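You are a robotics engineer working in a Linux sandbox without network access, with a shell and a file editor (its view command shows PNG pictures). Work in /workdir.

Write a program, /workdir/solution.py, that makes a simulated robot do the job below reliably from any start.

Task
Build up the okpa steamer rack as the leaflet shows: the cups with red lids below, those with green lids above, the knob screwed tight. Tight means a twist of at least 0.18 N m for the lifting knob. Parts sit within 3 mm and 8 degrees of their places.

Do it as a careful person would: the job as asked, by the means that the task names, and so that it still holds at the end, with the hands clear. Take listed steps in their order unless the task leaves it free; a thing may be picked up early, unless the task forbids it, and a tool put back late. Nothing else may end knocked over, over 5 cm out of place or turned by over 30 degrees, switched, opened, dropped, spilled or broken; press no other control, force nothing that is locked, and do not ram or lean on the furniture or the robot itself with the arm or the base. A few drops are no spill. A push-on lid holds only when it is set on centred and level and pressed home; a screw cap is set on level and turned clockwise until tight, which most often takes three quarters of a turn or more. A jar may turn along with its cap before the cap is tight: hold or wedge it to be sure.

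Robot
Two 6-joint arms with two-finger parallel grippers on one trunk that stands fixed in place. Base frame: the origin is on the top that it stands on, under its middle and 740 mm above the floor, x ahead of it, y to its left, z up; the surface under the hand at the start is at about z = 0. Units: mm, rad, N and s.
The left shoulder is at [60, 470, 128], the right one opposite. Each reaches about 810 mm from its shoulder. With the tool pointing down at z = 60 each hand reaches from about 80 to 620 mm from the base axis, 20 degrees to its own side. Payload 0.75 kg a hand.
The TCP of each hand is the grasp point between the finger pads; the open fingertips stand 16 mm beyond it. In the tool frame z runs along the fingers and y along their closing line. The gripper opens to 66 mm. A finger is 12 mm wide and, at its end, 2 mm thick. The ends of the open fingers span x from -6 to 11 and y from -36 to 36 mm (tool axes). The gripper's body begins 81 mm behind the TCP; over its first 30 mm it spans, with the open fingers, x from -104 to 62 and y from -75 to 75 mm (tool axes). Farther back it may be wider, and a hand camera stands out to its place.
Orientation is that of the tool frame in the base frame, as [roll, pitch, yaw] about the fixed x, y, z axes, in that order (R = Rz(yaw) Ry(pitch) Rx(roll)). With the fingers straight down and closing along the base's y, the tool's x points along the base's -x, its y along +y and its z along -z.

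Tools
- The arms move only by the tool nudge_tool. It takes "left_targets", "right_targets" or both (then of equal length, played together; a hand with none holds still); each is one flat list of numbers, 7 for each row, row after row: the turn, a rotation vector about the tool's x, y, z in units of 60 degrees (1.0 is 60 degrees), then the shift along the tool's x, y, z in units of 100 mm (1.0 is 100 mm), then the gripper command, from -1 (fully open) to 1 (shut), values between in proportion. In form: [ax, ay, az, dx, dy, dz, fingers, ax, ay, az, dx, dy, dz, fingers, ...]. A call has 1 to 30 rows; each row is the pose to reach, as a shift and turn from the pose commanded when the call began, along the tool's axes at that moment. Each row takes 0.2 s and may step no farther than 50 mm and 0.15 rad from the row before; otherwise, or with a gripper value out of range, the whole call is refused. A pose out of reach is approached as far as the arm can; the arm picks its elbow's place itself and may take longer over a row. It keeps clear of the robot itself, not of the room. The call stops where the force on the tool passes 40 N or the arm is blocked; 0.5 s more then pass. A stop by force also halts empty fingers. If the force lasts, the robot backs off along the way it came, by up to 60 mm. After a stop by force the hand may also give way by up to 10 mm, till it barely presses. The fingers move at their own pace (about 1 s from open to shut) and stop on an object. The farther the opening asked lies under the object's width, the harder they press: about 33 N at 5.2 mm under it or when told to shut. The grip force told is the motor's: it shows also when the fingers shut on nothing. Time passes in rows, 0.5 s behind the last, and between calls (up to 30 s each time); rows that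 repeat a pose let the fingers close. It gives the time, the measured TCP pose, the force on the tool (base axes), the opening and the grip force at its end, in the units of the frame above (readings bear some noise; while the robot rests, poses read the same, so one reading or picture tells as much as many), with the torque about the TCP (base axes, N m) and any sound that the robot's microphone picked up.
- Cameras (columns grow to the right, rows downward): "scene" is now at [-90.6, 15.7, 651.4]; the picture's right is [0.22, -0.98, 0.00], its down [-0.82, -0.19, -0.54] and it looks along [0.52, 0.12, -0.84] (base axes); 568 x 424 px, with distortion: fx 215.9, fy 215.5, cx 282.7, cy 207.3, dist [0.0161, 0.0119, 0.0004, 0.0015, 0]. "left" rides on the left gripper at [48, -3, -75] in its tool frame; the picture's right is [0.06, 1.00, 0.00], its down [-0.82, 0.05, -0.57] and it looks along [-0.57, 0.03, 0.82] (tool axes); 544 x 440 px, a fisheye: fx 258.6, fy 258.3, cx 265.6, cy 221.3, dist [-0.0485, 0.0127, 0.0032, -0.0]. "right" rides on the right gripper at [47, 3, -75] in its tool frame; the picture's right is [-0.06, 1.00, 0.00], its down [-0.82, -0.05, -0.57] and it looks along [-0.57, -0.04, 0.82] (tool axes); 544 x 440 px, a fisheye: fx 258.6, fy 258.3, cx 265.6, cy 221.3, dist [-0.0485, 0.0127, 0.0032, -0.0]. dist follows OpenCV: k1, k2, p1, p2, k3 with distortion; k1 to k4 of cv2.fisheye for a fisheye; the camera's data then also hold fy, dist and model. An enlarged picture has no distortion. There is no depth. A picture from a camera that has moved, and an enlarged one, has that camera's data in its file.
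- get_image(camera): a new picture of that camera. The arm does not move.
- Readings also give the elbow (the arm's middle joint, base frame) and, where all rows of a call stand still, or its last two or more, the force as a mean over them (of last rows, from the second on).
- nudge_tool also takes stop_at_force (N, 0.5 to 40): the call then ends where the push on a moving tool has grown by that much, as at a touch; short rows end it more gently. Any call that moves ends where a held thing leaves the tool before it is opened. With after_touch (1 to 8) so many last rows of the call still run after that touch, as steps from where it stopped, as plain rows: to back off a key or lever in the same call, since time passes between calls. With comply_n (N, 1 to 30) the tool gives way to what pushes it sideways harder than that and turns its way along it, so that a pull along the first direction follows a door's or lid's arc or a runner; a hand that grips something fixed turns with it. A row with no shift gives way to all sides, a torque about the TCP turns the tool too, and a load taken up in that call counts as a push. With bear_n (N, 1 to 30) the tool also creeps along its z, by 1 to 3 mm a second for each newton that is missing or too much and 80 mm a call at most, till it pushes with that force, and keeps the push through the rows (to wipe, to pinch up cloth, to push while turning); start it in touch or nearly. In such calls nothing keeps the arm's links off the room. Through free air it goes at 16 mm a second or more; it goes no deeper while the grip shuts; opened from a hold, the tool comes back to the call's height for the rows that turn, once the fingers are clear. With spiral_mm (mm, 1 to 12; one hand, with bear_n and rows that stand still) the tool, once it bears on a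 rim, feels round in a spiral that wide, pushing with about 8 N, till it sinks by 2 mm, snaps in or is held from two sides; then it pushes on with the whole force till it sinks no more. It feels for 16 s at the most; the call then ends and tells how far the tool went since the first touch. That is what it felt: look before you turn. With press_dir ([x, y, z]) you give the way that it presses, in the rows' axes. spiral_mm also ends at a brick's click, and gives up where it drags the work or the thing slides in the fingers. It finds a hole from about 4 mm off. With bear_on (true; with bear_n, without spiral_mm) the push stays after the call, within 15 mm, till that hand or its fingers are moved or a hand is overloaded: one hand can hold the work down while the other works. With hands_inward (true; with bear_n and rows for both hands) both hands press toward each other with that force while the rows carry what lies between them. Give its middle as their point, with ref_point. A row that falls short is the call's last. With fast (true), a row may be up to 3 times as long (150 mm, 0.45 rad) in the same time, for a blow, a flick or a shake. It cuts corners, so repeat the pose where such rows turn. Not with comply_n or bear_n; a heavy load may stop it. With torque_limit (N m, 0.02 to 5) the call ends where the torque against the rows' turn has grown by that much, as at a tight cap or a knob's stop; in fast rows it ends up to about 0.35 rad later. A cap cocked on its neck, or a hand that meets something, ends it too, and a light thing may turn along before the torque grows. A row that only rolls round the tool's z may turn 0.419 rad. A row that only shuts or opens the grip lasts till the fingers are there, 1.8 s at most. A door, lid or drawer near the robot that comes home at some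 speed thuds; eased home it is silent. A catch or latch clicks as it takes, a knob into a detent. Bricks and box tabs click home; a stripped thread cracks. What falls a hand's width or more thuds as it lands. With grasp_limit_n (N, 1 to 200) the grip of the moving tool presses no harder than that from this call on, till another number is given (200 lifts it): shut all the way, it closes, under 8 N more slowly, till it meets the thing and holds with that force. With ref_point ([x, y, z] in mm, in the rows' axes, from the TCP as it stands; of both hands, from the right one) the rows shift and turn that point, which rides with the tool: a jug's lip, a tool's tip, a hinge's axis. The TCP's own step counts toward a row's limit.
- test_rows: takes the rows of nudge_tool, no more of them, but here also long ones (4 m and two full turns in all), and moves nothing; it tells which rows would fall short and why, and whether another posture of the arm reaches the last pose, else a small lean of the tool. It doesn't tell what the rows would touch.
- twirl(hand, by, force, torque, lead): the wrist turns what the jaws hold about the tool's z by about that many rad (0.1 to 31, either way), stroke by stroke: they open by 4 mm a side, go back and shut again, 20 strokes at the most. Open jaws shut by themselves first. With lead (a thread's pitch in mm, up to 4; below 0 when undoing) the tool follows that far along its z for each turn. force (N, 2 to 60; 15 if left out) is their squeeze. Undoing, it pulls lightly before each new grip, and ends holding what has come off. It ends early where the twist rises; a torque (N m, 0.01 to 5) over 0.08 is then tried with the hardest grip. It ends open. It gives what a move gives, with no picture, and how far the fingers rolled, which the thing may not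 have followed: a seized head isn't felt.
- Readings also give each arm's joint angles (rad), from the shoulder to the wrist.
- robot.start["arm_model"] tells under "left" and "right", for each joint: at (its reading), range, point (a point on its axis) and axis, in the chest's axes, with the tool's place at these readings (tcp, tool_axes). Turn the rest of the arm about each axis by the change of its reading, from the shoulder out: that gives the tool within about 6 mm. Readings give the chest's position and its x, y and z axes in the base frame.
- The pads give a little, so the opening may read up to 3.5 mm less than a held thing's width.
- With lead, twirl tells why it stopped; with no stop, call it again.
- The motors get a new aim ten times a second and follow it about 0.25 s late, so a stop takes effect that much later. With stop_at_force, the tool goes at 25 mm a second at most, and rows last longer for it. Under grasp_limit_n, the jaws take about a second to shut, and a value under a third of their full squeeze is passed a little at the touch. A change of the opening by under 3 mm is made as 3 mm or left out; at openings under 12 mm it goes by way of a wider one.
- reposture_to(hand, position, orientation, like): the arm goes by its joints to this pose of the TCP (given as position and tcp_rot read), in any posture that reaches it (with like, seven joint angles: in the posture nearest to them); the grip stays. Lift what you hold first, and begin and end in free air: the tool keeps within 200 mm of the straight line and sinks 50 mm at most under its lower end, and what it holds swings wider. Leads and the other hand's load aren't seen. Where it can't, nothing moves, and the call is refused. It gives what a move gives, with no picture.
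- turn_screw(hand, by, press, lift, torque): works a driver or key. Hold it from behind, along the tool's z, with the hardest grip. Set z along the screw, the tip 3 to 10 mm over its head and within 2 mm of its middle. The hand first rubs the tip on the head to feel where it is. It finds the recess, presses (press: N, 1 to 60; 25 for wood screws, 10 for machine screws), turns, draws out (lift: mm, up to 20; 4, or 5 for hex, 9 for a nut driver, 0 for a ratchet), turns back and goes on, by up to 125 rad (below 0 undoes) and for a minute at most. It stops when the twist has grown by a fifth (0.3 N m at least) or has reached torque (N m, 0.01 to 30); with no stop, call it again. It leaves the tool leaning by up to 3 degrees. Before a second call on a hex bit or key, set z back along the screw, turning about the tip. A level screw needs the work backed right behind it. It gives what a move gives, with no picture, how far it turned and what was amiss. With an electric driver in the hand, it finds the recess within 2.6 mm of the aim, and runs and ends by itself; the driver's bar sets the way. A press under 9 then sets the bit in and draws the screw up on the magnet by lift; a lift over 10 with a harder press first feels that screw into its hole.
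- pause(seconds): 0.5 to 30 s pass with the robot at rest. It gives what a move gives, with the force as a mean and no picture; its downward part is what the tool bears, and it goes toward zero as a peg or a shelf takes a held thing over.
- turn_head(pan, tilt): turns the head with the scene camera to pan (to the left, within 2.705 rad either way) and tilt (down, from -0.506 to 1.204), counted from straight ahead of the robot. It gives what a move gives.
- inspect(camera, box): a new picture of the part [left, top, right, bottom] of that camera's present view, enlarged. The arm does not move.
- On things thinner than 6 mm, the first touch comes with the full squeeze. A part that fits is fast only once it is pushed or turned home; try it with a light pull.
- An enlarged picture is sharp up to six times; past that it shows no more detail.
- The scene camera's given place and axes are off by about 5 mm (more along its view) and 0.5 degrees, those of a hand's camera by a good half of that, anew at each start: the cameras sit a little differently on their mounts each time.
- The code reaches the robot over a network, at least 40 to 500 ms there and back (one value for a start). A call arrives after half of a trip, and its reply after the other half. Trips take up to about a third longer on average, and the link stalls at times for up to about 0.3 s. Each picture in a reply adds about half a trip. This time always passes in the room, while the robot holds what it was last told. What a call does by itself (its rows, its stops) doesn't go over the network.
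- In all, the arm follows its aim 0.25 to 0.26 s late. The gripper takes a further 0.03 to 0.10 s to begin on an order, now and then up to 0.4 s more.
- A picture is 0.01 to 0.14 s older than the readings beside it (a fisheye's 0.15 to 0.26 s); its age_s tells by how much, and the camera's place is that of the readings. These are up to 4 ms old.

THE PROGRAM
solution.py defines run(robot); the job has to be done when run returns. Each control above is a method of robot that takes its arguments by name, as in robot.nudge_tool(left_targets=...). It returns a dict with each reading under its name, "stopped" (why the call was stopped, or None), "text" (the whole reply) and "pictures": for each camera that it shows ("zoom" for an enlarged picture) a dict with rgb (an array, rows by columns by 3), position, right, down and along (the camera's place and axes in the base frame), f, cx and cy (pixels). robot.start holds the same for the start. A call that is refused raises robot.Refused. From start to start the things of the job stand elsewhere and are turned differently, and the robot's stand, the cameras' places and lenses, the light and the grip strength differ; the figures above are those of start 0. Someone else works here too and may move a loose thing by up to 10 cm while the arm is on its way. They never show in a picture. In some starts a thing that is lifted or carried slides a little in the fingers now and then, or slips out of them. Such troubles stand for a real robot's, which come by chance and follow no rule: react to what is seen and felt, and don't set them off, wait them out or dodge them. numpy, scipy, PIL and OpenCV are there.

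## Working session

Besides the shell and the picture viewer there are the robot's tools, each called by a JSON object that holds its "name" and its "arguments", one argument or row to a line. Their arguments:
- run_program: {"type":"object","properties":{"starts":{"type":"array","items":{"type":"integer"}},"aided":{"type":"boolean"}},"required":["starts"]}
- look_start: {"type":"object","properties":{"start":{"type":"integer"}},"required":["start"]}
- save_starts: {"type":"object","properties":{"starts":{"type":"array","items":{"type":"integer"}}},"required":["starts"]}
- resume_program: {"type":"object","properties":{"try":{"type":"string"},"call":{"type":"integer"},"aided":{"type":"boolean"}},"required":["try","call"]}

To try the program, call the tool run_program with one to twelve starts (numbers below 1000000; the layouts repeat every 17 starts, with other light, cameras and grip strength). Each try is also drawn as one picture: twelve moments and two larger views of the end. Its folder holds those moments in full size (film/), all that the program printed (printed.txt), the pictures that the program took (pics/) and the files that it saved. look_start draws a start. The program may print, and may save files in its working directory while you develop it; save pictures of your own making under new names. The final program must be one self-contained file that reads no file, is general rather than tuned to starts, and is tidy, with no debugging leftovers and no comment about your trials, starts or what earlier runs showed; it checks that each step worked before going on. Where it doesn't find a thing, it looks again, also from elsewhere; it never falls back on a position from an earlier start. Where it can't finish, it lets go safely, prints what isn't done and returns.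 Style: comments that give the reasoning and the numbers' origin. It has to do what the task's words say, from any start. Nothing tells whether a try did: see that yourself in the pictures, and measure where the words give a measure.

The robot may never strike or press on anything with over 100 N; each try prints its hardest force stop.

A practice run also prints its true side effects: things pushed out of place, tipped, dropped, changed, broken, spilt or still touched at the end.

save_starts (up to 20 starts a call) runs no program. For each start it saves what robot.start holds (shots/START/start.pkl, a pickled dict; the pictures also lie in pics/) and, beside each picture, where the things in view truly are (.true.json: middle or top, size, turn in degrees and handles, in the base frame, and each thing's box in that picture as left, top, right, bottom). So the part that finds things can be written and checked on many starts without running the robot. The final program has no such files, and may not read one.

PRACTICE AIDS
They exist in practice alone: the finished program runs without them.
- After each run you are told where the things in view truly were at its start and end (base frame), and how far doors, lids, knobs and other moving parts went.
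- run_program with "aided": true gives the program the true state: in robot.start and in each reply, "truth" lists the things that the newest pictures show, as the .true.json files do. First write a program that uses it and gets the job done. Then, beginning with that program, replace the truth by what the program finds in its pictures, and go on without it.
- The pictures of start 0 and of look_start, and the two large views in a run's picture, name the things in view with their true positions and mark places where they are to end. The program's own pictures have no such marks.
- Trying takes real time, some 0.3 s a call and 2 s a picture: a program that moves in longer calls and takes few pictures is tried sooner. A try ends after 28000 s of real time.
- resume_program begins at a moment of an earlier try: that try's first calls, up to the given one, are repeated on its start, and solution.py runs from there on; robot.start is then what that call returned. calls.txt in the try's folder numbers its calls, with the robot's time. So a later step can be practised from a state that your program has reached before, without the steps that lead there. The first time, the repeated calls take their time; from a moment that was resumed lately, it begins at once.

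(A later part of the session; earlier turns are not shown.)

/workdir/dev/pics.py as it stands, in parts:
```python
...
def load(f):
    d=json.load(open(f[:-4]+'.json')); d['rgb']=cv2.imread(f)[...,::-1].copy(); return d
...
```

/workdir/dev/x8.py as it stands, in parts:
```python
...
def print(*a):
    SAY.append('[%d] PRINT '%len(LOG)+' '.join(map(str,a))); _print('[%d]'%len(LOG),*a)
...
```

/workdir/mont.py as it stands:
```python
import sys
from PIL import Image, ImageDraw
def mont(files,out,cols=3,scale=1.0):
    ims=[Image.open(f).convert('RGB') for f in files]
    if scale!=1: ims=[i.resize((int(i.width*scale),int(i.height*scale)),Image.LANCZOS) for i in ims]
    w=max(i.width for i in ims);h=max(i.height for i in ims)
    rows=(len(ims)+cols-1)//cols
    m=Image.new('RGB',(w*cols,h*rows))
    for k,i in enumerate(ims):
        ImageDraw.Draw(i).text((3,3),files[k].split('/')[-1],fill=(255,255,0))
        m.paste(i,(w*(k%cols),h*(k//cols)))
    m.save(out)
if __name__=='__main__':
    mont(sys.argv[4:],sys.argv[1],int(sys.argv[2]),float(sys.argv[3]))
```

```bash
cd /workdir && cat src/c_vision.py
```

```text
# ------------------------------------------------------------------ vision

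# A thing's visible edge points in space and in the picture, and what share of all its edges they are.
Outline = namedtuple('Outline', 'points uv normals colours rough shown')


class View:
    """A picture with its camera's pose, and the pieces of the robot that were in the way."""

    def __init__(self, picture, at, blockers=()):
        self.rgb, self.pose, self.blockers = picture['rgb'], at, list(blockers)
        self.focal = np.array([picture['f'], picture.get('fy', picture['f'])])
        self.centre = np.array([picture['cx'], picture['cy']])
        self.model, self.dist = picture.get('model'), picture.get('dist')
        smooth = cv2.GaussianBlur(self.rgb.astype(np.float32), (0, 0), .7)
        self.tone = 20 * np.sqrt(smooth + 10)       # evens out the grain between dark and bright
        # Shares of the brightness don't depend on the light. Red minus green reads
        # 0.47 on a red lid, -0.31 on a green one and under 0.1 on all else.
        r, g, b = np.moveaxis(smooth, -1, 0)
        total = r + g + b + 30
        warm = (r - g) / total
        self.colours = {RED: ramp(warm, .15, .35), GREEN: ramp(-warm, .08, .24), DARK: -1.5 * np.log(total)}
        self.fields = {}

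    def pixels(self, points):
        p = place(inv(self.pose), points)
        if self.model == 'fisheye':
            off = np.hypot(p[..., 0], p[..., 1]) + 1e-9
            angle = np.arctan2(off, p[..., 2])
            u = p[..., :2] * (angle * np.polyval([*self.dist[::-1], 1], angle ** 2) / off)[..., None]
        else:
            u = p[..., :2] / np.maximum(p[..., 2:], 1)
            if self.model:
                k1, k2, p1, p2, k3 = self.dist
                x, y, rr = u[..., 0], u[..., 1], (u ** 2).sum(-1)
                u = u * np.polyval([k3, k2, k1, 1], rr)[..., None] + np.stack(
                    [2 * p1 * x * y + p2 * (rr + 2 * x * x), 2 * p2 * x * y + p1 * (rr + 2 * y * y)], -1)
        return u * self.focal + self.centre

    def covers(self, uv):
        inside = ((uv > 3) & (uv < np.array(self.rgb.shape[1::-1]) - 4)).all(-1)
        if self.model == 'fisheye':     # its picture is round
            inside &= norm(uv - self.centre, axis=-1) < .48 * self.rgb.shape[1]
        return inside

    def outline(self, thing, others=None):
        """The thing's visible edges. Without others, only its own body counts as hiding them."""
        eye = self.pose[:3, 3]
        own = inv(thing.pose)
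        points, tangents, inward, colours, rough = thing.shape.edges(place(own, eye)[0])
        keep = np.flatnonzero(~thing.shape.hides(points, place(own, eye)[0]))
        uv = self.pixels(place(thing.pose, points))
        # Points that crowd within 3 pixels tell no more than one does.
        keep = keep[np.unique(uv[keep] // 3 @ (1, 1e4), return_index=True)[1]]
        whole = max(len(keep), 1)
        if others is not None:
            keep = keep[self.covers(uv[keep])]
            for other in (*others, *self.blockers):
                if other is not thing and len(keep):
                    back = inv(other.pose)
                    keep = keep[~other.shape.hides(place(back @ thing.pose, points[keep]), place(back, eye)[0])]
        points, uv = points[keep], uv[keep]
        along, inward = (self.pixels(place(thing.pose, points + .1 * d[keep])) - uv for d in (tangents, inward))
        normals = unit(along)[:, ::-1] * (1, -1)
        normals[(inward * normals).sum(1) > 0] *= -1
        return Outline(place(thing.pose, points), uv, normals, colours[keep], rough[keep], len(keep) / whole)

    def crossings(self, uv, normals, colours, span):
        """Offsets and weights of the four best edges within span pixels along each normal."""
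        steps = np.arange(-span - 3, span + 3.1, .5)
        along = normals[:, None, ::-1] * (1, -1)

        def profile(image, aside):
            grid = (uv[:, None] + steps[:, None] * normals[:, None] + aside * along).astype(np.float32)
            return cv2.remap(image, grid, None, cv2.INTER_CUBIC, borderMode=cv2.BORDER_REPLICATE)

        tone = np.mean([profile(self.tone, aside) for aside in (-1.5, 0, 1.5)], axis=0)
        slope = norm(tone[:, 2:] - tone[:, :-2], axis=2)
        left, mid, right = slope[:, 4:-6], slope[:, 5:-5], slope[:, 6:-4]
        # The grain makes slopes of about 2; stronger edges count more, up to a point.
        weights = ((mid >= left) & (mid > right)) * np.sqrt(ramp(mid, 2.5, 20))
        offsets = steps[6:-6] + .25 * (left - right) / np.minimum(left - 2 * mid + right, -1e-6)
        for colour in set(colours) & set(self.colours):
            share = profile(self.colours[colour], 0)[colours == colour]
            weights[colours == colour] *= ramp(share[:, :-12] - share[:, 12:], .1, .5)
        best = np.argsort(-weights, axis=1)[:, :4]
        return np.take_along_axis(offsets, best, 1), np.take_along_axis(weights, best, 1)

    def match(self, things, others):
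        """How much edge there is right under the things' outlines."""
        total = 0.0
        for outline in (self.outline(thing, others) for thing in things):
            if outline.shown:
                offsets, weights = self.crossings(*outline[1:4], 3)
                total += (weights * np.exp(-.5 * (offsets / .7) ** 2)).max(1).sum()
        return total

    def field(self, colour):
        """The edges' directions as vectors of length up to 1; with doubled angles where their sign is unknown."""
        if colour not in self.fields:
            image = self.colours.get(colour, self.tone)
            gx, gy = (cv2.Sobel(image, cv2.CV_32F, *order) / 8 for order in ((1, 0), (0, 1)))
            if colour in self.colours:
                field = -np.dstack([gx, gy]) / np.sqrt(gx * gx + gy * gy + .06 ** 2)[..., None]
            else:
                xx, xy, yy = (cv2.GaussianBlur((a * b).sum(2), (0, 0), .8) for a, b in ((gx, gx), (gx, gy), (gy, gy)))
                field = np.dstack([xx - yy, 2 * xy]) / (xx + yy + 3 ** 2)[..., None]
            self.fields[colour] = cv2.GaussianBlur(field, (0, 0), .6)
        return self.fields[colour]

    def slide(self, uv, normals, colours, span):
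        """Slides an outline over the picture by up to span pixels: the best score (up to 1) and its shift."""
        if len(uv) == 0:
            return 0.0, np.zeros(2)
        uv = np.rint(uv).astype(int)
        corner, size = uv.min(0), np.ptp(uv, axis=0) + 1
        doubled = np.c_[normals[:, 0] ** 2 - normals[:, 1] ** 2, 2 * normals.prod(1)]
        colours = np.maximum(colours, WHITE)        # the edges without a sign share one field
        scores = 0
        for colour in set(colours):
            these = colours == colour
            stencil = np.zeros((size[1], size[0], 2), np.float32)
            np.add.at(stencil, tuple((uv - corner)[these].T[::-1]), (doubled if colour == WHITE else normals)[these])
            patch = cv2.warpAffine(self.field(colour), np.c_[np.eye(2), span - corner], (size + 2 * span).tolist(),
                                   flags=cv2.INTER_NEAREST)
            scores = scores + cv2.matchTemplate(patch, stencil, cv2.TM_CCORR)
        v, u = np.unravel_index(scores.argmax(), scores.shape)
        return scores[v, u] / len(uv), np.array([u, v]) - span


class Freedom:
    """Lets some things and views move together in a fit, by about spread: shift and turn in the axes of pivot."""

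    def __init__(self, members, pivot, spread):
        self.members, self.pivot, self.spread = members, pivot, np.array(spread, float)


def alone(thing, shift, turn, rise=None, spin=None):
    """The freedom of a single thing in world axes; rise and spin are for z where they differ."""
    rise, spin = shift if rise is None else rise, turn if spin is None else spin
    return Freedom([thing], pose(thing.middle), [shift, shift, rise, turn, turn, spin])


def fit(views, things, freedoms, others=(), span=8):
    """Moves what is free until the things' outlines lie on the edges in the views.

    Each outline point is drawn to the edges near it, at first to all within span
    pixels and at last only to those within one. Returns the covariance of the
    freedoms and leaves each thing's support and shown share with it.
    """
    spread = np.concatenate([f.spread for f in freedoms])
    used = np.zeros(len(spread))            # in units of spread, so the prior is the identity
    knowledge = np.eye(len(spread))
    for reach in [span] + [s for s in (12, 8, 5, 3) if s < span] + [3]:
        slopes, offsets, weights, slack, owners = [], [], [], [], []
        for thing in things:
            thing.support = thing.shown = 0.0
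            for view in views:
                points, uv, normals, colours, rough, shown = view.outline(thing, (*things, *others))
                if len(points) == 0:
                    continue
                thing.shown = max(thing.shown, shown)
                pull = np.stack([((view.pixels(points + .01 * axis) - uv) * normals).sum(1) / .01
                                 for axis in (X, Y, Z)], 1)
                slopes.append(np.hstack([
                    ((thing in f.members) - (view in f.members)) * part @ f.pivot[:3, :3]
                    for f in freedoms for part in (pull, np.cross(points - f.pivot[:3, 3], pull))]) * spread)
                offset, weight = view.crossings(uv, normals, colours, reach)
                offsets.append(offset)
                weights.append(weight)
                slack.append((rough * norm(pull, axis=1))[:, None])
                owners += [thing] * len(points)
        if not owners:
            break
        slopes, offsets, weights, slack = map(np.vstack, (slopes, offsets, weights, slack))
        step = np.zeros(len(spread))
        for blur in np.geomspace(reach / 2, max(reach / 6, .7), 10):
            blur = np.hypot(blur, slack)
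            near = weights * np.exp(-.5 * ((offsets - (slopes @ step)[:, None]) / blur) ** 2)
            near /= (near.sum(1, keepdims=True) + .15) * (2 * blur) ** 2     # 0.15: the edge may be missing
            knowledge = slopes.T @ (slopes * near.sum(1)[:, None]) + np.eye(len(spread))
            step = np.linalg.solve(knowledge, slopes.T @ (near * offsets).sum(1) - used)
        used += step
        for f, change in zip(freedoms, (step * spread).reshape(-1, 6)):
            change = f.pivot @ pose(change[:3], change[3:]) @ inv(f.pivot)
            for member in f.members:
                member.pose = change @ member.pose
        matched = ((abs(offsets - (slopes @ step)[:, None]) < 1 + 1.5 * slack) * ramp(weights, 0, .5)).max(1)
        for thing in set(owners):
            thing.support = matched[[owner is thing for owner in owners]].mean()
    return inv(knowledge) * np.outer(spread, spread)


def refit(views, thing, freedoms, others, guesses=()):
    """Seeks a poorly fitting thing at the guessed poses, and farther round. Tells whether it was moved.

    freedoms(spread) gives the ways in which it may move. With more room an outline
    may settle on other edges, so the farther place has to fit clearly better.
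    """
    first = best = dict(vars(thing))
    score = thing.support
    wide, = freedoms(4)
    steps = np.diag(wide.spread * (1.5, 1.5, 1.5, 2, 2, 2))[wide.spread > (3, 3, 3, 5 * DEG, 5 * DEG, 5 * DEG)]
    around = [wide.pivot @ pose(step[:3], step[3:]) @ inv(wide.pivot) @ thing.pose for step in (*steps, *-steps)]
    for handicap, start, spread in [(.06, thing.pose, 4)] + [(.12, start, 2) for start in (*guesses, *around)]:
        if score < 1 - handicap:
            thing.pose = start
            fit(views, [thing], freedoms(spread), others, 16)
            if thing.support - handicap > score and thing.shown > .7 * first['shown']:
                best, score = dict(vars(thing)), thing.support - handicap
    vars(thing).update(best)
    return best is not first


def locate(view, things):
    """Finds a hand camera's pose from known things, though it be 10 degrees off. Returns its covariance, or None."""
    start, tries = view.pose, []
    for roll in np.array([-4, 0, 4]) * DEG:
        view.pose = start @ about(Z, roll)
        outlines = [view.outline(thing, things)[1:4] for thing in things]
        uv, normals, colours = map(np.concatenate, zip(*outlines))
        middle = norm(uv - view.centre, axis=1) < 220       # here a turn of the camera only shifts the picture
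        score, shift = view.slide(uv[middle], normals[middle], colours[middle], 45)
        tries.append((score, view.pose @ pose(turn=np.r_[shift[1], -shift[0], 0] / view.focal[0])))
    view.pose = max(tries, key=lambda pair: pair[0])[1]
    for span in (20, 5):
        covariance = fit([view], things, [Freedom([view], pose(view.pose[:3, 3]), [12] * 3 + [3 * DEG] * 3)], span=span)
    shown = sum(thing.shown for thing in things)
    return covariance if shown > 1.5 and sum(thing.support * thing.shown for thing in things) > .7 * shown else None


TABLE = np.array([[-60, -640], [640, 760]])     # the part of the table that is searched: all that the arms reach
GRAIN = 1.25                                    # mm of table per pixel of a plan view


def plan_view(views):
    """Joins views taken from one point into one that looks straight down; level circles stay circles in it."""
    eye = views[0].pose[:3, 3]
    rows, columns = ((TABLE[1] - TABLE[0]) / GRAIN).astype(int)
    v, u = np.mgrid[:rows, :columns]
    ground = np.dstack([TABLE[1, 0] - GRAIN * v, TABLE[1, 1] - GRAIN * u, 0 * u])
    total, weight = np.zeros((rows, columns, 3)), np.full((rows, columns, 1), 1e-9)
    for view in views:
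        uv = view.pixels(ground)
        margin = np.minimum(uv, np.array(view.rgb.shape[1::-1]) - uv).min(2)
        share = (view.covers(uv) * ramp(margin, 0, 30))[..., None]       # feathered, so seams make no edges
        total += share * cv2.remap(view.rgb, uv.astype(np.float32), None, cv2.INTER_CUBIC)
        weight += share
    at = pose(eye)
    at[:3, :3] = np.array([-Y, -X, -Z]).T
    cy, cx = (TABLE[1] - eye[:2]) / GRAIN
    return View({'rgb': total / weight, 'f': eye[2] / GRAIN, 'cx': cx, 'cy': cy}, at, views[0].blockers)


def resting(shape, lean, direction):
    """A part's pose on the table, its middle over the origin and its axis leaning toward direction."""
    m = about(Z, direction) @ about(Y, lean) @ pose(-shape.height / 2 * Z)
    return lifted(m, -place(m, shape.skin)[:, 2].min())


def ways_to_lie(kind):
    """Pairs of lean and direction. A tapered cup lies at 75 degrees; a tier repeats every quarter turn."""
    if kind == 'stand':
        return [(0, 0)]
    if kind == 'tier':
        return [(0, a) for a in np.arange(0, 90, 7.5) * DEG]
    if 'cup' in kind:
        return [(0, 0), (np.pi, 0)] + [(75 * DEG, a) for a in np.arange(0, 360, 15) * DEG]
    return [(0, 0)] + [(np.pi / 2, a) for a in np.arange(0, 180, 15) * DEG]


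def align(view, thing, span, others=None):
    """Shifts a thing over the table, by up to span mm, to where its outline fits best. Returns the score."""
    _, uv, normals, colours, _, shown = view.outline(thing, others)
    per_mm = (view.pixels(thing.middle + np.array([X, Y])) - view.pixels(thing.middle[None])).T
    score, shift = view.slide(uv, normals, colours, int(min(span * norm(per_mm, 2), 150)))
    thing.pose = pose((*np.linalg.lstsq(per_mm, shift, rcond=.05)[0], 0)) @ thing.pose
    return score * ramp(shown, 0, .6)


def on_floor(view, thing, floor, others):
    """A part's pose if it rests at that height: within 20 mm of where it was, it is shifted to fit the view."""
    probe = Thing(thing.shape, lifted(thing.pose, floor - thing.skin[:, 2].min()))
    align(view, probe, 20, [other for other in others if other is not thing])
    return probe.pose


def bore_score(views, end, others):
    """How well the knob's bore shows in its face at the pose end, or NaN if no view is good enough to tell."""
    scores = []
    for view in views:
        _, uv, normals, colours, _, shown = view.outline(Thing(BORE, end), others)
        # Seen at under 30 degrees, the face mirrors the room and its rim crowds the bore.
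        if shown > .9 and unit((view.pose - end)[:3, 3]) @ end[:3, 2] > .5:
            scores.append(view.slide(uv, normals, colours, 5)[0])
    return max(scores, default=np.nan)


def turn_over(views, thing, others):
    """The knob's outline is alike both ways up, so its pose is reversed if its ends belie it. Tells whether it was."""
    if thing.kind != 'knob':
        return False
    top, bottom = thing.pose @ pose(thing.shape.height * Z), thing.pose @ about(X, np.pi)
    # The bore scores over 0.9, the plain top under 0.35.
    wrong = bore_score(views, top, others) > .7 or bore_score(views, bottom, others) < .4
    if wrong:
        thing.pose = top @ about(X, np.pi)
    return wrong


def guess(view, kind, floor, spot, span, ways, others=None):
    """Tries a part lying in some ways at the height floor, within span mm of spot: the best score and its part."""
    found = []
    for lean, direction in ways:
        thing = Thing(SHAPES[kind], pose((*spot[:2], floor)) @ resting(SHAPES[kind], lean, direction), kind)
        found.append((align(view, thing, span, others) - .04 * (lean > 0), thing))      # in doubt it stands
    return max(found, key=lambda pair: pair[0])


def peaks(plan, depth, least, apart, height=0):
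    """The deepest spots in a map of depths over a plan view, so far apart, as places at that height."""
    eye, spots = plan.pose[:3, 3], []
    while depth.max() > least:
        v, u = np.unravel_index(depth.argmax(), depth.shape)
        spots.append(eye[:2] - ((u, v) - plan.centre)[::-1] * (eye[2] - height) / plan.focal[0])
        cv2.circle(depth, (int(u), int(v)), int(apart / GRAIN), 0, -1)
    return spots


def depth_in(mask):
    return GRAIN * cv2.distanceTransform(mask.astype(np.uint8), cv2.DIST_L2, 3)


def spots_for(plan, kind, floor):
    """Where to look for a part, how far round each place, and lying in which ways."""
    span = 110 if SHAPES[kind].radius > 50 else 50
    everywhere = itertools.product(*(np.arange(low + span, high, 2 * span) for low, high in TABLE.T))
    if 'cup' not in kind:
        return [(spot, span, ways_to_lie(kind)) for spot in everywhere]
    lids = plan.colours[RED if 'red' in kind else GREEN] > .5       # they give a cup away, unless it is upturned
    lids = peaks(plan, depth_in(lids), 3, 35, floor + 35)           # a lid seen edge on is still 11 mm wide
    return [(spot, 40, ways_to_lie(kind)) for spot in lids] + [(spot, span, [(np.pi, 0)]) for spot in everywhere]
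```

```bash
cd /workdir && ls runs/038_start146 | head -20; ls runs/038_start146 | grep look_5; sed -n 555,575p runs/038_start146/calls.txt | cut -c1-250; cat dev/rec.py; cat dev/x8.py; cat dev/dbg.py | head -80
```

```text
calls.txt
cp_000o.pkl
cp_094.pkl
cp_140.pkl
cp_201.pkl
cp_261.pkl
cp_292.pkl
cp_326.pkl
cp_373.pkl
cp_450.pkl
cp_480.pkl
cp_511.pkl
cp_540.pkl
cp_568o.pkl
cp_582o.pkl
cp_595o.pkl
cp_608o.pkl
cp_621.pkl
cp_622o.pkl
cp_635.pkl
look_501.jpg
look_504.jpg
look_507.jpg
look_511.jpg
look_518.jpg
look_521.jpg
look_526.jpg
look_530.jpg
look_533.jpg
look_536.jpg
look_540.jpg
look_546.jpg
look_549.jpg
look_554.jpg
look_558.jpg
look_561.jpg
look_564.jpg
look_568.jpg
555 627.8 s inspect
556 631.4 s nudge_tool
557 631.5 s get_image
558 631.6 s inspect
559 635.2 s nudge_tool
560 635.3 s get_image
561 635.5 s inspect
562 639.6 s nudge_tool
563 639.7 s get_image
564 639.9 s inspect
565 642.6 s nudge_tool
566 644.9 s nudge_tool
567 645.0 s get_image
568 645.2 s inspect
569 649.6 s pause
570 653.8 s nudge_tool
571 655.4 s pause
572 655.5 s inspect
573 655.7 s inspect
574 655.9 s inspect
575 656.1 s inspect
# ---- development only: recorder, checkpoints, overlays
import pickle, time, os, io
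LOG=[]
SAY=[]
def say(*a):
    SAY.append('[%d] '%len(LOG)+' '.join(map(str,a)))
    if 'End' in globals(): print(SAY[-1])
def finish():
    pickle.dump(LOG,open('log.pkl','wb')); open('say.txt','w').write('\n'.join(SAY)+'\n')
class Recorder:
    def __init__(s,robot): s.r=robot; s.start=robot.start; s.Refused=robot.Refused; s.truth=robot.start.get('truth'); pickle.dump(dict(robot.start,pictures={k:{a:b for a,b in p.items() if a!='rgb'} for k,p in robot.start['pictures'].items()}),open('start.pkl','wb'))
    def __getattr__(s,name):
        f=getattr(s.r,name)
        def call(**kw):
            r=f(**kw); small=dict(r); small['pictures']={k:{a:b for a,b in p.items() if a!='rgb'} for k,p in r.get('pictures',{}).items()}
            LOG.append((name,kw,small))
            if r.get('truth'): s.truth=r['truth']
            if r.get('sound'): say('SOUND',r['sound'])
            if r.get('stopped') and 'torque grew' not in r['stopped']: say('STOP',name,r['stopped'])
            return r
        return call
_blocks=FINGER+[b for _,b in BODY]
class _P(pickle.Pickler):
    def persistent_id(s,o):
        if isinstance(o,Recorder): return 'robot'
        if isinstance(o,Shape):
            for k,v in SHAPES.items():
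                if v is o: return k
        if isinstance(o,type) and o.__name__ in('Job','Room','Arm','Thing','View','Block'): return 'class '+o.__name__
class _U(pickle.Unpickler):
    def persistent_load(s,i): return s.robot if i=='robot' else globals().get('_'+i[6:],globals()[i[6:]]) if i.startswith('class ') else SHAPES[i]
def checkpoint(job,tag=''):
    with open('cp_%03d%s.pkl'%(len(LOG),tag),'wb') as f: _P(f).dump(job)
def restore(path,robot):
    u=_U(open(path,'rb')); u.robot=robot; return u.load()
_fit=fit; LAST={}
def fit(views,things,freedoms,others=(),span=8):
    LAST.update(views=views,things=things,others=others); return _fit(views,things,freedoms,others,span)
_look=Room.look
def look(self,arm,part=None,*a,**k):
    r0=self.rack[0].pose; p0=part.pose if part else None; g0=arm.grip
    d=_look(self,arm,part,*a,**k)
    ims=[overlay(v,self.rack*k.get('rack',0)+([part] if part else []),LAST['others'],1) for v in LAST['views']]
    H=max(i.shape[0] for i in ims); savepic('look_%03d.jpg'%len(LOG),np.hstack([np.pad(i,((0,H-i.shape[0]),(0,0),(0,0))) for i in ims]))
    if VERBOSE:
        g=gap(arm.tool(),inv(d)@arm.tool()); o='look %s drift %s %s'%(arm.name[0],g[:3].round(1),(g[3:]/DEG).round(1))
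        if k.get('rack'): g=gap(r0,self.rack[0].pose); o+=' | stand %.2f by %s %s'%(sum(t.support*t.shown for t in self.rack)/sum(t.shown for t in self.rack),g[:3].round(1),(g[3:]/DEG).round(1))
        if k.get('rack') and len(self.rack)>1: o+=' hd %.1f askew %.1f'%(np.degrees(wrap(heading(self.rack[0].pose),np.pi/2)),np.degrees(wrap(heading(inv(self.rack[0].pose)@self.top_plate().pose),np.pi/2)))+' true '+' '.join('%d'%((x['yaw']+45)%90-45) for x in self.robot.truth or [] if 'stand' in x['name'] or 'tier' in x['name'] and x['centre'][2] in(60,130))
        if part and part is arm.load: g=gap(np.eye(4),inv(arm.grip)@g0); o+=' | load %.2f by %s %s'%(arm.load.support,g[:3].round(1),(g[3:]/DEG).round(1))
        elif part: g=gap(p0,part.pose); o+=' | %s %.2f by %s %s'%(part.kind,part.support,g[:3].round(1),(g[3:]/DEG).round(1))
        elif self.rack[-1].kind=='knob': o+=' | knob %.2f %s'%(self.rack[-1].support,P(inv(self.rack[0].pose)@self.rack[-1].pose))
        say(o)
    return d
Room.look=look
_follow=Arm.follow
def follow(self,path,*a,**k):
    _follow(self,path,*a,**k)
    if VERBOSE>1:
        g=gap(self.tool(path[-1]),self.tool()); say('move',self.name[0],len(path),'z %.1f'%self.tool()[2,3],'miss',g[:3].round(1),(g[3:]/DEG).round(1),'F',self.reply[self.name+'_ft_force'],'w',self.width,self.reply[self.name+'_grip_force'])
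Arm.follow=follow
VERBOSE=1
def sounds():
    for i,(n,k,r) in enumerate(LOG):
        if r.get('sound') or r.get('sounds'): print('sound',i+1,r.get('sound') or r.get('sounds'))
_dip=Arm.dip
def dip(self,d):
    r=_dip(self,d)
    if VERBOSE and self.load: say('dip %.0f -> %.1f'%(d,r),P(inv(JOB[0].room.rack[0].pose)@self.load.pose),self.reply[self.name+'_ft_force'])
    return r
Arm.dip=dip
JOB=[]
_accept=Room.accept
def accept(self,thing):
    if thing.kind==self.next_kind():
        off=min((inv(g)@thing.pose for g in self.places()),key=lambda m:norm(m[:3,3]))
        if norm(off[:3,3])<60: say('ACCEPT?',thing.kind,'%.2f'%thing.support,P(off))
    return _accept(self,thing)
Room.accept=accept
_trim=Arm.trim
def trim(self,goal,within):
    n=len(LOG); f=lambda:(lambda g:'%s %s'%(g[:2].round(1),(g[3:]/DEG).round(1)))(gap(self.tool(self.dipped(self.q,(self.tool()-goal)[2,3])),goal))
    a=f(); r=_trim(self,goal,within)
    if VERBOSE and len(LOG)>n: say('trim',len(LOG)-n,a,'->',f())
    return r
Arm.trim=trim
_roll=Arm.roll
def roll(self,angle,*a,**k):
    q=self.q; r=_roll(self,angle,*a,**k)
    if k: say('roll %.1f went %.2f'%(angle,self.q[5]-q[5]),k,r,P(self.tool()),self.width,self.reply[self.name+'_ft_force'],[(x['centre'],x['yaw']) for x in self.reply.get('truth') or [] if 'knob' in x['name'] or 'stand' in x['name']])
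    return r
Arm.roll=roll
# full run with logging
_add=Job.add_part
def add_part(self):
    checkpoint(self); _add(self)
Job.add_part=add_part
_tighten=Job.tighten
def tighten(self):
    checkpoint(self); _tighten(self)
Job.tighten=tighten
_take=Job.take
def take(self,mv):
    say('TAKE',mv.thing.kind,mv.arm.name,'cost %.1f'%mv.cost,'at',P(mv.start),'lean %.0f'%np.degrees(np.arctan2(np.cross(mv.grip[:3,2],mv.grip[:3,1])[2],-mv.grip[2,2])),'t %.0f'%mv.arm.reply['time_s'],'real %.0f cpu %.0f'%(time.time()-T0,time.process_time()))
    _take(self,mv); say('width',mv.arm.width)
Job.take=take
_over=Job.look_over
def look_over(self):
    checkpoint(self,'o'); _over(self); r=self.room
    say('SEEN missing',r.missing(),'sightings',[len(a.sightings) for a in r.arms],' '.join('%s(%d,%d,%d%s)'%(t.kind[0],*t.middle,'' if tilt(t.pose)<.1 else ' t%d'%np.degrees(tilt(t.pose))) for t in r.things if t not in r.rack[1:]))
    savepic('plan_%03d.jpg'%len(LOG),overlay(r.plan,r.things,(),1))
Job.look_over=look_over
_print=print
def print(*a):
    SAY.append('[%d] PRINT '%len(LOG)+' '.join(map(str,a))); _print('[%d]'%len(LOG),*a)
T0=time.time()
_run=run; _Job=Job
def truth(rec,*keys): return [(x['name'][:9],x['centre'],x['yaw'],x['tilt']) for x in rec.truth or [] if any(k in x['name'] for k in keys)]
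def twirl_log(rec):
    for i,(n,k,r) in enumerate(LOG):
        if n=='twirl': print(i+1,k,[l for l in r['text'].split('\n') if not l.startswith(('left_','right_','chest','head'))],r['stopped'],[(x['name'][:9],x['centre'],x['yaw']) for x in r.get('truth') or [] if 'knob' in x['name'] or 'stand' in x['name']])
def run(robot):
    global Job
    rec=Recorder(robot)
    job=restore(RESUME,rec) if 'RESUME' in globals() else _Job(rec); JOB.append(job)
    try:
        Job=lambda robot: job
        _cls=_Job
        _run(rec)
    finally:
        twirl_log(rec); print('real %.0f cpu %.0f'%(time.time()-T0,time.process_time())); finish()
def overlay(view,things,others=(),sc=2,crop=True):
    im=cv2.resize(np.clip(view.rgb,0,255).astype(np.uint8),None,fx=sc,fy=sc,interpolation=cv2.INTER_CUBIC)
    im=(255*(im/255.)**.8).astype(np.uint8)
    for t in things:
        P,uv,n,c,ro,sh=view.outline(t,(*things,*others))
        if not len(uv): continue
        o,w=view.crossings(uv,n,c,3); ok=((abs(o)<1.3)&(w>.2)).any(1)
        for u,k in zip(uv,ok):
            cv2.circle(im,tuple(int(a) for a in ((u+.5)*sc-.5)*16),18,(0,255,255) if k else (255,0,255),-1,cv2.LINE_AA,4)
    return im
def savepic(name,im): cv2.imwrite(name,im[...,::-1],[cv2.IMWRITE_JPEG_QUALITY,90] if name.endswith('jpg') else [])
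def P(m): return '[%s | tilt %.2f,%.2f hd %.1f]'%(np.round(m[:3,3],1),np.degrees(m[0,2]),np.degrees(m[1,2]),np.degrees(heading(m)))
np.set_printoptions(precision=2,suppress=True,linewidth=200)
```

```bash
cd /workdir && awk -F'[][]' '$2>=530 && $2<=625' runs/038_start146/say.txt | cut -c1-220; python3 - <<'E'
import pickle
L=pickle.load(open('/workdir/runs/038_start146/log.pkl','rb'))
for i in range(558,570):
    n,k,r=L[i]
    print(i+1,n,{a:(len(b)//7 if 'targets' in a else b) for a,b in k.items()}, r.get('left_position'), r.get('left_ft_force'), r.get('left_ft_torque'), r.get('left_grip_width'), r.get('left_grip_force'), [l for l in r['text'].split('\n') if not l.startswith(('left_','right_','chest','head','time'))])
E
python3 mont.py /tmp/m.png 2 0.8 runs/038_start146/look_558.jpg runs/038_start146/look_561.jpg runs/038_start146/look_564.jpg runs/038_start146/look_568.jpg
```

```text
[530] look r drift [-0.1 -0.6 -0.7] [-0.2  0.3 -0.2] | stand 0.95 by [ 0.   0.1 -0. ] [ 0.   0.1 -0.1] hd 3.8 askew 0.3 true  | load 0.98 by [ 0.1 -1.3  0.4] [0.4 0.4 0. ]
[533] look r drift [ 0.9 -0.7 -0.4] [-0.3  0.4 -0.2] | stand 0.95 by [-0.  -0.1 -0.1] [-0. -0. -0.] hd 3.8 askew 0.3 true  | load 0.99 by [-1.1 -0.1  0. ] [0.1 0.1 0.2]
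[536] look r drift [ 0.3 -0.6 -1. ] [-0.5  0.2 -0.3] | stand 0.96 by [ 0.2  0.1 -0.6] [ 0.1 -0.   0.2] hd 3.9 askew -0.1 true  | load 0.91 by [ 0.5 -0.1  0.9] [ 0.4 -0.9  0.1]
[540] look r drift [-0.3 -0.6 -0.8] [-0.4  0.1 -0.1] | stand 0.97 by [ 0.  -0.1 -0.3] [0.1 0.1 0. ] hd 3.9 askew -0.0 true  | green cup 0.98 by [ 0.3 -0.3 -0.5] [-0.2 -1.   0.1]
[540] ACCEPT? green cup 0.98 [[-0.1  0.2 -0.1] | tilt 1.05,-0.30 hd 45.0]
[540] TAKE green cup left cost 2.6 at [[ 81.1 171.4  -0.1] | tilt 0.50,-0.80 hd -58.1] lean 30 t 576 real 1303 cpu 119
[546] look l drift [-1.4 -0.7  0.1] [ 0.  -0.1 -0. ] | green cup 0.96 by [-0.1 -0.5  0. ] [-0.5 -0.5  0. ]
[549] look l drift [-1.4 -0.5 -0.2] [ 0.1 -0.2 -0. ] | green cup 0.99 by [ 0.  -0.1 -0. ] [-0.1 -0.   0. ]
[554] look l drift [-0.7  0.  -0.3] [ 0.2 -0.5 -0. ] | load 0.98 by [-1.6 -0.1 -0.2] [-0.1  0.2  0.1]
[554] width 55.0
[558] look l drift [-1.3  0.2 -0.1] [-0.1 -0.1 -0.2] | stand 0.94 by [-0.   0.  -0.1] [-0.   0.1 -0. ] hd 4.0 askew -0.1 true  | load 0.90 by [ 0.5 -1.2 -0.2] [ 0.  -0.1  0.2]
[561] look l drift [-1.1  0.1 -0.9] [-0.  -0.1 -0.2] | stand 0.96 by [ 0.1 -0.1 -0.2] [-0. -0.  0.] hd 4.0 askew -0.2 true  | load 0.93 by [0.4 0.1 0.5] [-0.  -0.   0.2]
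[564] look l drift [-0.7 -0.1 -0.6] [-0.1 -0.1 -0.2] | stand 0.95 by [ 0.  -0.1  0. ] [-0.1  0.1  0. ] hd 4.0 askew -0.1 true  | load 0.91 by [-0.5  0.3  0.1] [-0.2 -0.6  0.3]
[568] look l drift [-1.2  0.7 -1.3] [ 0.4 -0.7  0.8] | stand 0.49 by [ 0.5 -0.7 -0.1] [-0.1  0.2 -0.3] hd 3.8 askew 1.9 true  | green cup 0.50 by [6.9 0.  4.4] [-9.7  0.2  2.1]
[568] ACCEPT? green cup 0.50 [[-7.4  1.2  4.7] | tilt -0.82,-9.48 hd -179.7]
[568] PRINT Looking again: the green cup does not sit in its place.
[580] ACCEPT? green cup 0.28 [[-0.1 -0.1  2.9] | tilt -0.19,0.96 hd 0.0]
[582] PRINT Looking again: the rack does not show as it was built.
[593] ACCEPT? green cup 0.27 [[ 0.1 -0.1  2.8] | tilt -0.38,0.90 hd -0.0]
[595] PRINT Looking again: the rack does not show as it was built.
[606] ACCEPT? green cup 0.27 [[ 0.1 -0.1  2.7] | tilt -0.40,0.82 hd -0.0]
[608] PRINT Looking again: the rack does not show as it was built.
[619] ACCEPT? green cup 0.26 [[-0.  -0.   2.9] | tilt -0.22,0.84 hd -0.1]
[621] SEEN missing [] sightings [7, 7] s(281,-34,79) g(326,15,115 t19) k(490,9,17)
[621] TAKE green cup right cost 10.6 at [[324.2   7.   91.5] | tilt 5.82,18.25 hd 72.3] lean 45 t 700 real 1563 cpu 170
[622] PRINT Looking again: a green cup has left its place.
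559 nudge_tool {'left_targets': 6} [318.0, 13.1, 179.1] [1.4, -0.4, 2.8] [0.18, 0.11, -0.12] 55.0 16.3 ["left joints allow a turn about the tool's z of: [2.094, -4.014]"]
560 get_image {'camera': 'left'} None None None None None ['taken']
561 inspect {'camera': 'scene', 'box': [248, 135, 345, 247]} None None None None None ['3.76 times; it has an f, cx and cy of its own']
562 nudge_tool {'left_targets': 9} [318.3, 12.6, 139.3] [1.6, 0.1, 3.3] [0.15, 0.11, -0.09] 55.0 16.4 ["left joints allow a turn about the tool's z of: [1.92, -4.014]"]
563 get_image {'camera': 'left'} None None None None None ['taken']
564 inspect {'camera': 'scene', 'box': [248, 144, 345, 247]} None None None None None ['4.08 times; it has an f, cx and cy of its own']
565 nudge_tool {'left_targets': 1, 'grasp_limit_n': 200} [318.8, 12.2, 139.8] [-0.5, 1.4, 1.4] [-0.06, -0.03, 0.03] 66.0 0.0 ["left joints allow a turn about the tool's z of: [1.92, -4.014]", 'heard: thud']
566 nudge_tool {'left_targets': 8} [317.6, 10.8, 223.2] [-0.3, -0.8, -4.6] [-0.14, -0.08, 0.09] 66.0 0.0 ["left joints allow a turn about the tool's z of: [2.094, -3.84]", 'heard: thud, thud']
567 get_image {'camera': 'left'} None None None None None ['taken']
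568 inspect {'camera': 'scene', 'box': [248, 144, 345, 247]} None None None None None ['4.08 times; it has an f, cx and cy of its own']
569 pause {'seconds': 1} [317.8, 11.0, 225.5] [1.9, -2.4, -2.1] [-0.14, -0.05, 0.07] 66.0 0.1 []
570 nudge_tool {'left_targets': 18} [325.1, 461.0, 260.4] [6.2, -0.9, 2.5] [0.0, -0.12, -0.05] 66.0 0.1 ["left joints allow a turn about the tool's z of: [2.967, -2.967]"]
```

View /tmp/m.png

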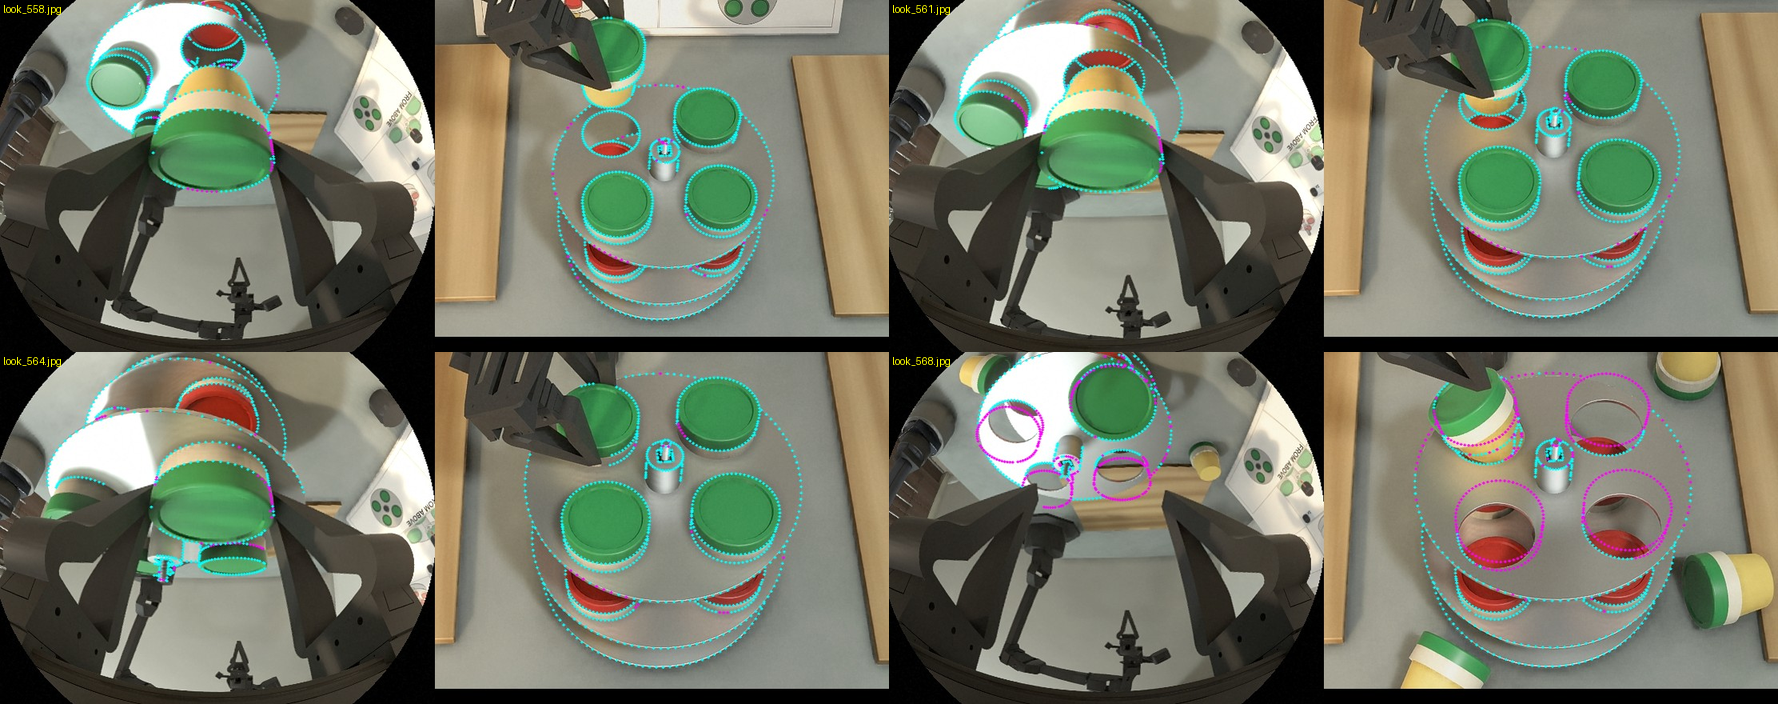

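```bash
cd /workdir && n=$(grep -n "TAKE knob" runs/038_start140/say.txt | head -1 | cut -d: -f1); tail -n +$n runs/038_start140/say.txt | cut -c1-200 | head -70
```

```text
[504] TAKE knob right cost 6.0 at [[ 515.7 -139.    21.7] | tilt -56.22,11.05 hd -11.1] lean -45 t 585 real 1345 cpu 151
[508] look r drift [ 0.7 -1.5  0.6] [-0.1 -0.  -0. ] | knob 0.77 by [-0.3 -0.7  0.1] [ 0.   0.  -0.2]
[511] look r drift [ 0.3 -2.3  0.3] [-0.1  0.  -0. ] | knob 0.73 by [-0.   0.3 -0. ] [-0.  -0.   0.1]
[516] look r drift [0. 0. 0.] [ 0.  0. -0.] | load 0.74 by [-1.6  0.2 -0.6] [ 0.  -0.   0.1]
[516] width 34.4
[520] look r drift [-1.3 -0.1 -1.2] [ 0.4 -0.1  0.4] | stand 0.94 by [ 0.3  0.  -0.3] [-0.  -0.1  0. ] hd 0.7 askew -0.3 true  | load 0.55 by [ 0.9 -0.7 -4.8] [ 0.   0.4 -0.5]
[522] dip 7 -> 9.0 [[ -0.6   0.9 168.9] | tilt 0.99,0.97 hd -74.9] [-1.9, -3.6, 3.2]
[524] look r drift [-2.4  0.4 -1.5] [ 0.2 -0.1  0.3] | stand 0.94 by [-0.1 -0.   0.1] [ 0. -0.  0.] hd 0.7 askew -0.2 true  | load 0.53 by [-0.2 -0.8  3.7] [-0.4  0.4 -0.7]
[524] PRINT Looking again: the rack or the knob over it is not where it was.
[537] SEEN missing [] sightings [7, 7] s(327,48,78) k(333,-470,249 t44)
[542] look r drift [-1.5 -0.  -1.4] [ 0.1 -0.1  0.2] | stand 0.94 by [-0.  -0.1  0.1] [-0.1  0.  -0. ] hd 0.8 askew -0.3 true  | load 0.48 by [-1.  -1.   1.1] [ 0.   0.1 -0.3]
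[542] PRINT Looking again: the rack or the knob over it is not where it was.
[554] SEEN missing [] sightings [7, 7] s(327,48,78) k(334,-472,249 t44)
[560] look r drift [-1.8 -1.3 -0.5] [-0.   0.1  0. ] | load 0.46 by [-1.2  1.5  1.6] [-0.1 -0.3 -0. ]
[565] look r drift [-2.8  3.2  0.2] [ 0.2  0.2 -0.1] | knob 0.61 by [ 1.9  2.2 -0.7] [ 0.   0.1 -1.1]
[565] PRINT Looking again: the knob did not stay where it was set down.
[578] SEEN missing [] sightings [7, 7] s(327,48,78) k(111,-120,16 t90)
[578] TAKE knob right cost 6.8 at [[  97.6 -120.8   16.8] | tilt 57.28,1.34 hd -178.7] lean -45 t 670 real 1593 cpu 170
[584] look r drift [-2.4  3.6 -0.6] [ 0.2  0.1 -0. ] | knob 0.59 by [ 3.1  2.6 -2.4] [ 0.  -0.   0.8]
[587] look r drift [0.  3.1 0.9] [ 0.1  0.  -0. ] | knob 0.53 by [ 0.  -0.1 -0.2] [ 0. -0. -0.]
[594] PRINT Looking again: the knob is no longer where it was.
[609] SEEN missing [] sightings [7, 7] s(327,48,78) k(110,-119,18)
[609] TAKE knob right cost 5.0 at [[ 111.  -119.8    4.3] | tilt -0.16,0.10 hd 148.0] lean 45 t 704 real 1667 cpu 187
[614] look r drift [-0.5  0.1  2.4] [-0.  0. -0.] | knob 0.95 by [ 1.7 -2.4 -4.8] [ 0. -0.  0.]
[617] look r drift [-0.8  1.2  0.7] [ 0. -0. -0.] | knob 0.93 by [-0.5  0.6 -0.5] [-0.  0. -0.]
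[622] look r drift [-0.3  1.1 -0.4] [-0.  0.  0.] | load 0.91 by [-1.1  1.6 -0.2] [-0.3 -0.   0.3]
[622] width 34.4
[626] look r drift [ 0.9 -0.3 -0.3] [-0.2 -0.1 -0.2] | stand 0.92 by [-0.1 -0.2  0.3] [-0.   0.1 -0.1] hd 0.7 askew -0.2 true  | load 0.99 by [-0.1 -1.5  0.2] [ 0.3  0.2 -0.1]
[628] dip 7 -> 8.0 [[  1.5   0.6 170.1] | tilt 0.32,1.16 hd -29.8] [-1.0, -6.4, 0.3]
[630] look r drift [ 1.1 -0.6 -0.4] [-0.2 -0.1 -0.2] | stand 0.93 by [-0.   0.1  0.2] [ 0. -0. -0.] hd 0.7 askew -0.2 true  | load 0.97 by [ 0.1 -0.7  0. ] [0.2 0.2 0.1]
[632] trim 2 [0.9 0.5] [ 0.1 -0.1 -0. ] -> [0.2 0. ] [-0.1  0.1 -0. ]
[634] look r drift [ 1.  -0.3 -0.6] [-0.2 -0.1 -0.2] | stand 0.92 by [-0.1 -0.   0. ] [-0.  0. -0.] hd 0.7 askew -0.2 true  | load 0.96 by [0.1 0.  0.1] [0.2 0.  0.1]
[635] dip 8 -> 8.9 [[  1.3   0.4 160.9] | tilt -0.18,0.36 hd -30.3] [-0.3, -2.5, 0.1]
[636] trim 1 [1.2 0.4] [-0.1 -0.3  0.3] -> [0.6 0. ] [-0.1  0.   0.2]
[637] dip 8 -> 6.9 [[ -0.2  -0.8 154. ] | tilt -0.01,-0.21 hd -30.1] [-1.4, -7.3, 0.0]
[642] look r drift [ 1.2 -0.9 -0.4] [-0.1 -0.1 -0.2] | stand 0.94 by [-0.1 -0.1 -0.1] [-0.  0. -0.] hd 0.6 askew -0.2 true  | knob 0.94 by [ 0.1 -0.  -0.6] [-0.  0. -0.]
[642] ACCEPT? knob 0.94 [[-0.2  0.  -0.5] | tilt -0.01,-0.02 hd -30.0]
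[648] look l drift [ 0.7  0.  -0.5] [ 0.1 -0.  -0.1] | stand 0.90 by [ 0.  -0.1 -0.1] [-0.  0.  0.] hd 0.7 askew -0.3 true  | knob 0.78 [[ -0.3   0.3 149.9] | tilt 0.01,-0.01 hd -30.2]
[651] look l drift [ 0.5  0.5 -1. ] [ 0.2  0.1 -0. ] | stand 0.90 by [-0. -0.  0.] [0. 0. 0.] hd 0.7 askew -0.3 true  | knob 0.84 [[ -0.3   0.5 149.6] | tilt 0.00,-0.02 hd -30.0]
[656] roll 4.6 went 4.58 {'torque_limit': 0.12} False [[329.6  46.5 167.8] | tilt 0.19,-0.36 hd -6.3] 33.6 [-1.8, 2.8, -0.5] []
[660] roll 4.6 went 4.59 {'torque_limit': 0.12} False [[328.8  46.8 167.2] | tilt -0.03,-0.02 hd -6.5] 34.0 [-8.2, 11.6, -1.0] []
[664] roll 4.6 went 4.59 {'torque_limit': 0.12} False [[329.5  45.8 165.2] | tilt 0.00,-0.07 hd -6.5] 34.6 [-0.6, 0.3, 0.0] []
[668] roll 4.6 went 4.58 {'torque_limit': 0.12} False [[328.5  46.3 164.2] | tilt -0.36,0.18 hd -6.9] 35.3 [1.4, -2.8, 3.4] []
[672] roll 4.6 went 4.59 {'torque_limit': 0.12} False [[327.7  46.3 164.2] | tilt -0.32,0.34 hd -6.9] 33.6 [0.9, -2.0, 4.7] []
[676] roll 4.6 went 4.59 {'torque_limit': 0.12} False [[328.2  46.1 163.3] | tilt -0.45,0.12 hd -6.7] 34.2 [0.5, -1.1, 0.5] []
[680] roll 4.6 went 4.59 {'torque_limit': 0.12} False [[328.2  46.1 163.3] | tilt -0.45,0.12 hd -6.8] 35.3 [-1.3, 0.1, 0.4] []
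[684] roll 4.6 went 4.59 {'torque_limit': 0.12} False [[328.2  46.  162.8] | tilt -0.48,0.16 hd -6.9] 34.4 [-0.4, 0.6, -0.5] []
[688] roll 4.6 went 1.40 {'torque_limit': 0.12} True [[328.   46.2 163.3] | tilt -0.48,0.16 hd 175.8] 33.6 [2.7, -1.8, 3.4] []
[690] look l drift [-0.4 -0.3 -1.2] [ 0.1 -0.  -0.5] | stand 0.96 by [ 1.3 -1.8 -0. ] [ 0. -0.  0.] hd 0.7 askew -0.3 true  | knob 0.94 [[  0.    0.  144.2] | tilt -0.00,-0.01 hd -30.0]
[693] roll 0.7 went 0.37 {'torque_limit': 0.35} True [[328.2  46.  163.7] | tilt -0.48,0.16 hd 155.0] 33.4 [0.8, -2.3, 3.4] []
[699] PRINT The rack is built and its knob is tight.
[699] PRINT real 2119 cpu 201
```

```bash
cd /workdir && grep -E "PRINT|SEEN|TAKE" runs/038_start139/say.txt | cut -c1-260
```

```text
[152] SEEN missing ['sleeve'] sightings [7, 6] t(451,-278,23) t(425,490,24) s(257,126,79) r(268,-100,33) r(218,586,35) r(498,89,24) r(110,318,24) g(112,-21,26) g(221,451,34) g(141,-239,26) g(379,269,27 t75) k(405,-58,18)
[152] TAKE tier left cost 3.6 at [[425.6 490.6   9.1] | tilt 0.01,-0.04 hd 0.1] lean 45 t 137 real 612 cpu 131
[190] TAKE red cup right cost 2.3 at [[ 268.6 -100.4    7.8] | tilt -0.08,0.06 hd 141.3] lean 30 t 218 real 697 cpu 139
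[231] TAKE red cup left cost 2.5 at [[110.4 318.9  -1.4] | tilt -0.29,-0.31 hd -133.5] lean -15 t 278 real 780 cpu 149
[265] TAKE red cup left cost 2.5 at [[219.  586.8   9.9] | tilt -0.17,0.06 hd 160.9] lean 15 t 356 real 859 cpu 155
[275] PRINT Looking again: the left arm stopped short: stopped in row 7 (left hand): the held thing left the tool; the commanded pose is now the measured one.
[318] SEEN missing ['sleeve'] sightings [7, 7] t(451,-278,23) s(257,126,79) r(497,89,24) g(112,-21,26) g(221,451,34) g(141,-239,26) g(379,269,27 t75) k(405,-58,18) r(157,618,26 t75)
[324] TAKE red cup left cost 3.3 at [[497.9  89.6  -1.4] | tilt 0.02,0.17 hd 84.4] lean 30 t 413 real 962 cpu 175
[410] TAKE red cup left cost 13.4 at [[182.6 617.9  19.9] | tilt -55.44,2.35 hd 177.6] lean -75 t 441 real 1081 cpu 197
[432] TAKE red cup left cost 3.4 at [[123.9 146.   19.5] | tilt -55.36,1.19 hd 178.8] lean -30 t 491 real 1122 cpu 198
[458] PRINT Looking again: no sleeve is to be seen.
[614] SEEN missing ['sleeve'] sightings [7, 7] t(451,-278,23) s(258,126,78) g(112,-20,26) g(221,451,33) g(141,-239,26) g(379,269,27 t75) k(405,-58,18)
[614] TAKE green cup left cost 6.6 at [[379.6 294.9  20.7] | tilt -0.70,-55.38 hd -90.7] lean 55 t 616 real 1657 cpu 317
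[635] TAKE sleeve left cost 9.8 at [[432.7 260.   13.9] | tilt -0.30,57.29 hd 90.3] lean 55 t 752 real 1709 cpu 319
[673] TAKE tier right cost 3.9 at [[ 451.5 -278.5    8.6] | tilt -0.03,-0.08 hd 84.2] lean 45 t 710 real 1826 cpu 325
[725] TAKE green cup left cost 1.3 at [[113.7 -20.8   0.8] | tilt -2.04,-0.38 hd -169.5] lean 0 t 807 real 1987 cpu 336
[756] TAKE green cup left cost 1.6 at [[ 98.7 145.9  -0.3] | tilt -0.82,0.15 hd 169.7] lean 15 t 897 real 2039 cpu 343
[786] TAKE green cup left cost 1.8 at [[222.  451.8   8. ] | tilt -0.11,-0.40 hd -104.9] lean 0 t 927 real 2094 cpu 350
[827] TAKE green cup right cost 3.1 at [[ 141.8 -239.8    0.6] | tilt -0.38,0.00 hd 179.3] lean 45 t 870 real 2212 cpu 361
[856] TAKE knob right cost 4.4 at [[405.3 -58.7   4. ] | tilt -0.18,0.03 hd 171.7] lean 45 t 1010 real 2278 cpu 368
[944] PRINT The rack is built and its knob is tight.
[944] PRINT real 2942 cpu 381
```

```bash
cd /workdir && R=runs/038_start140; python3 mont.py /tmp/m.png 2 0.85 $R/look_508.jpg $R/look_511.jpg $R/look_516.jpg $R/look_520.jpg $R/look_565.jpg $R/look_587.jpg
```

```text
(no output)
```

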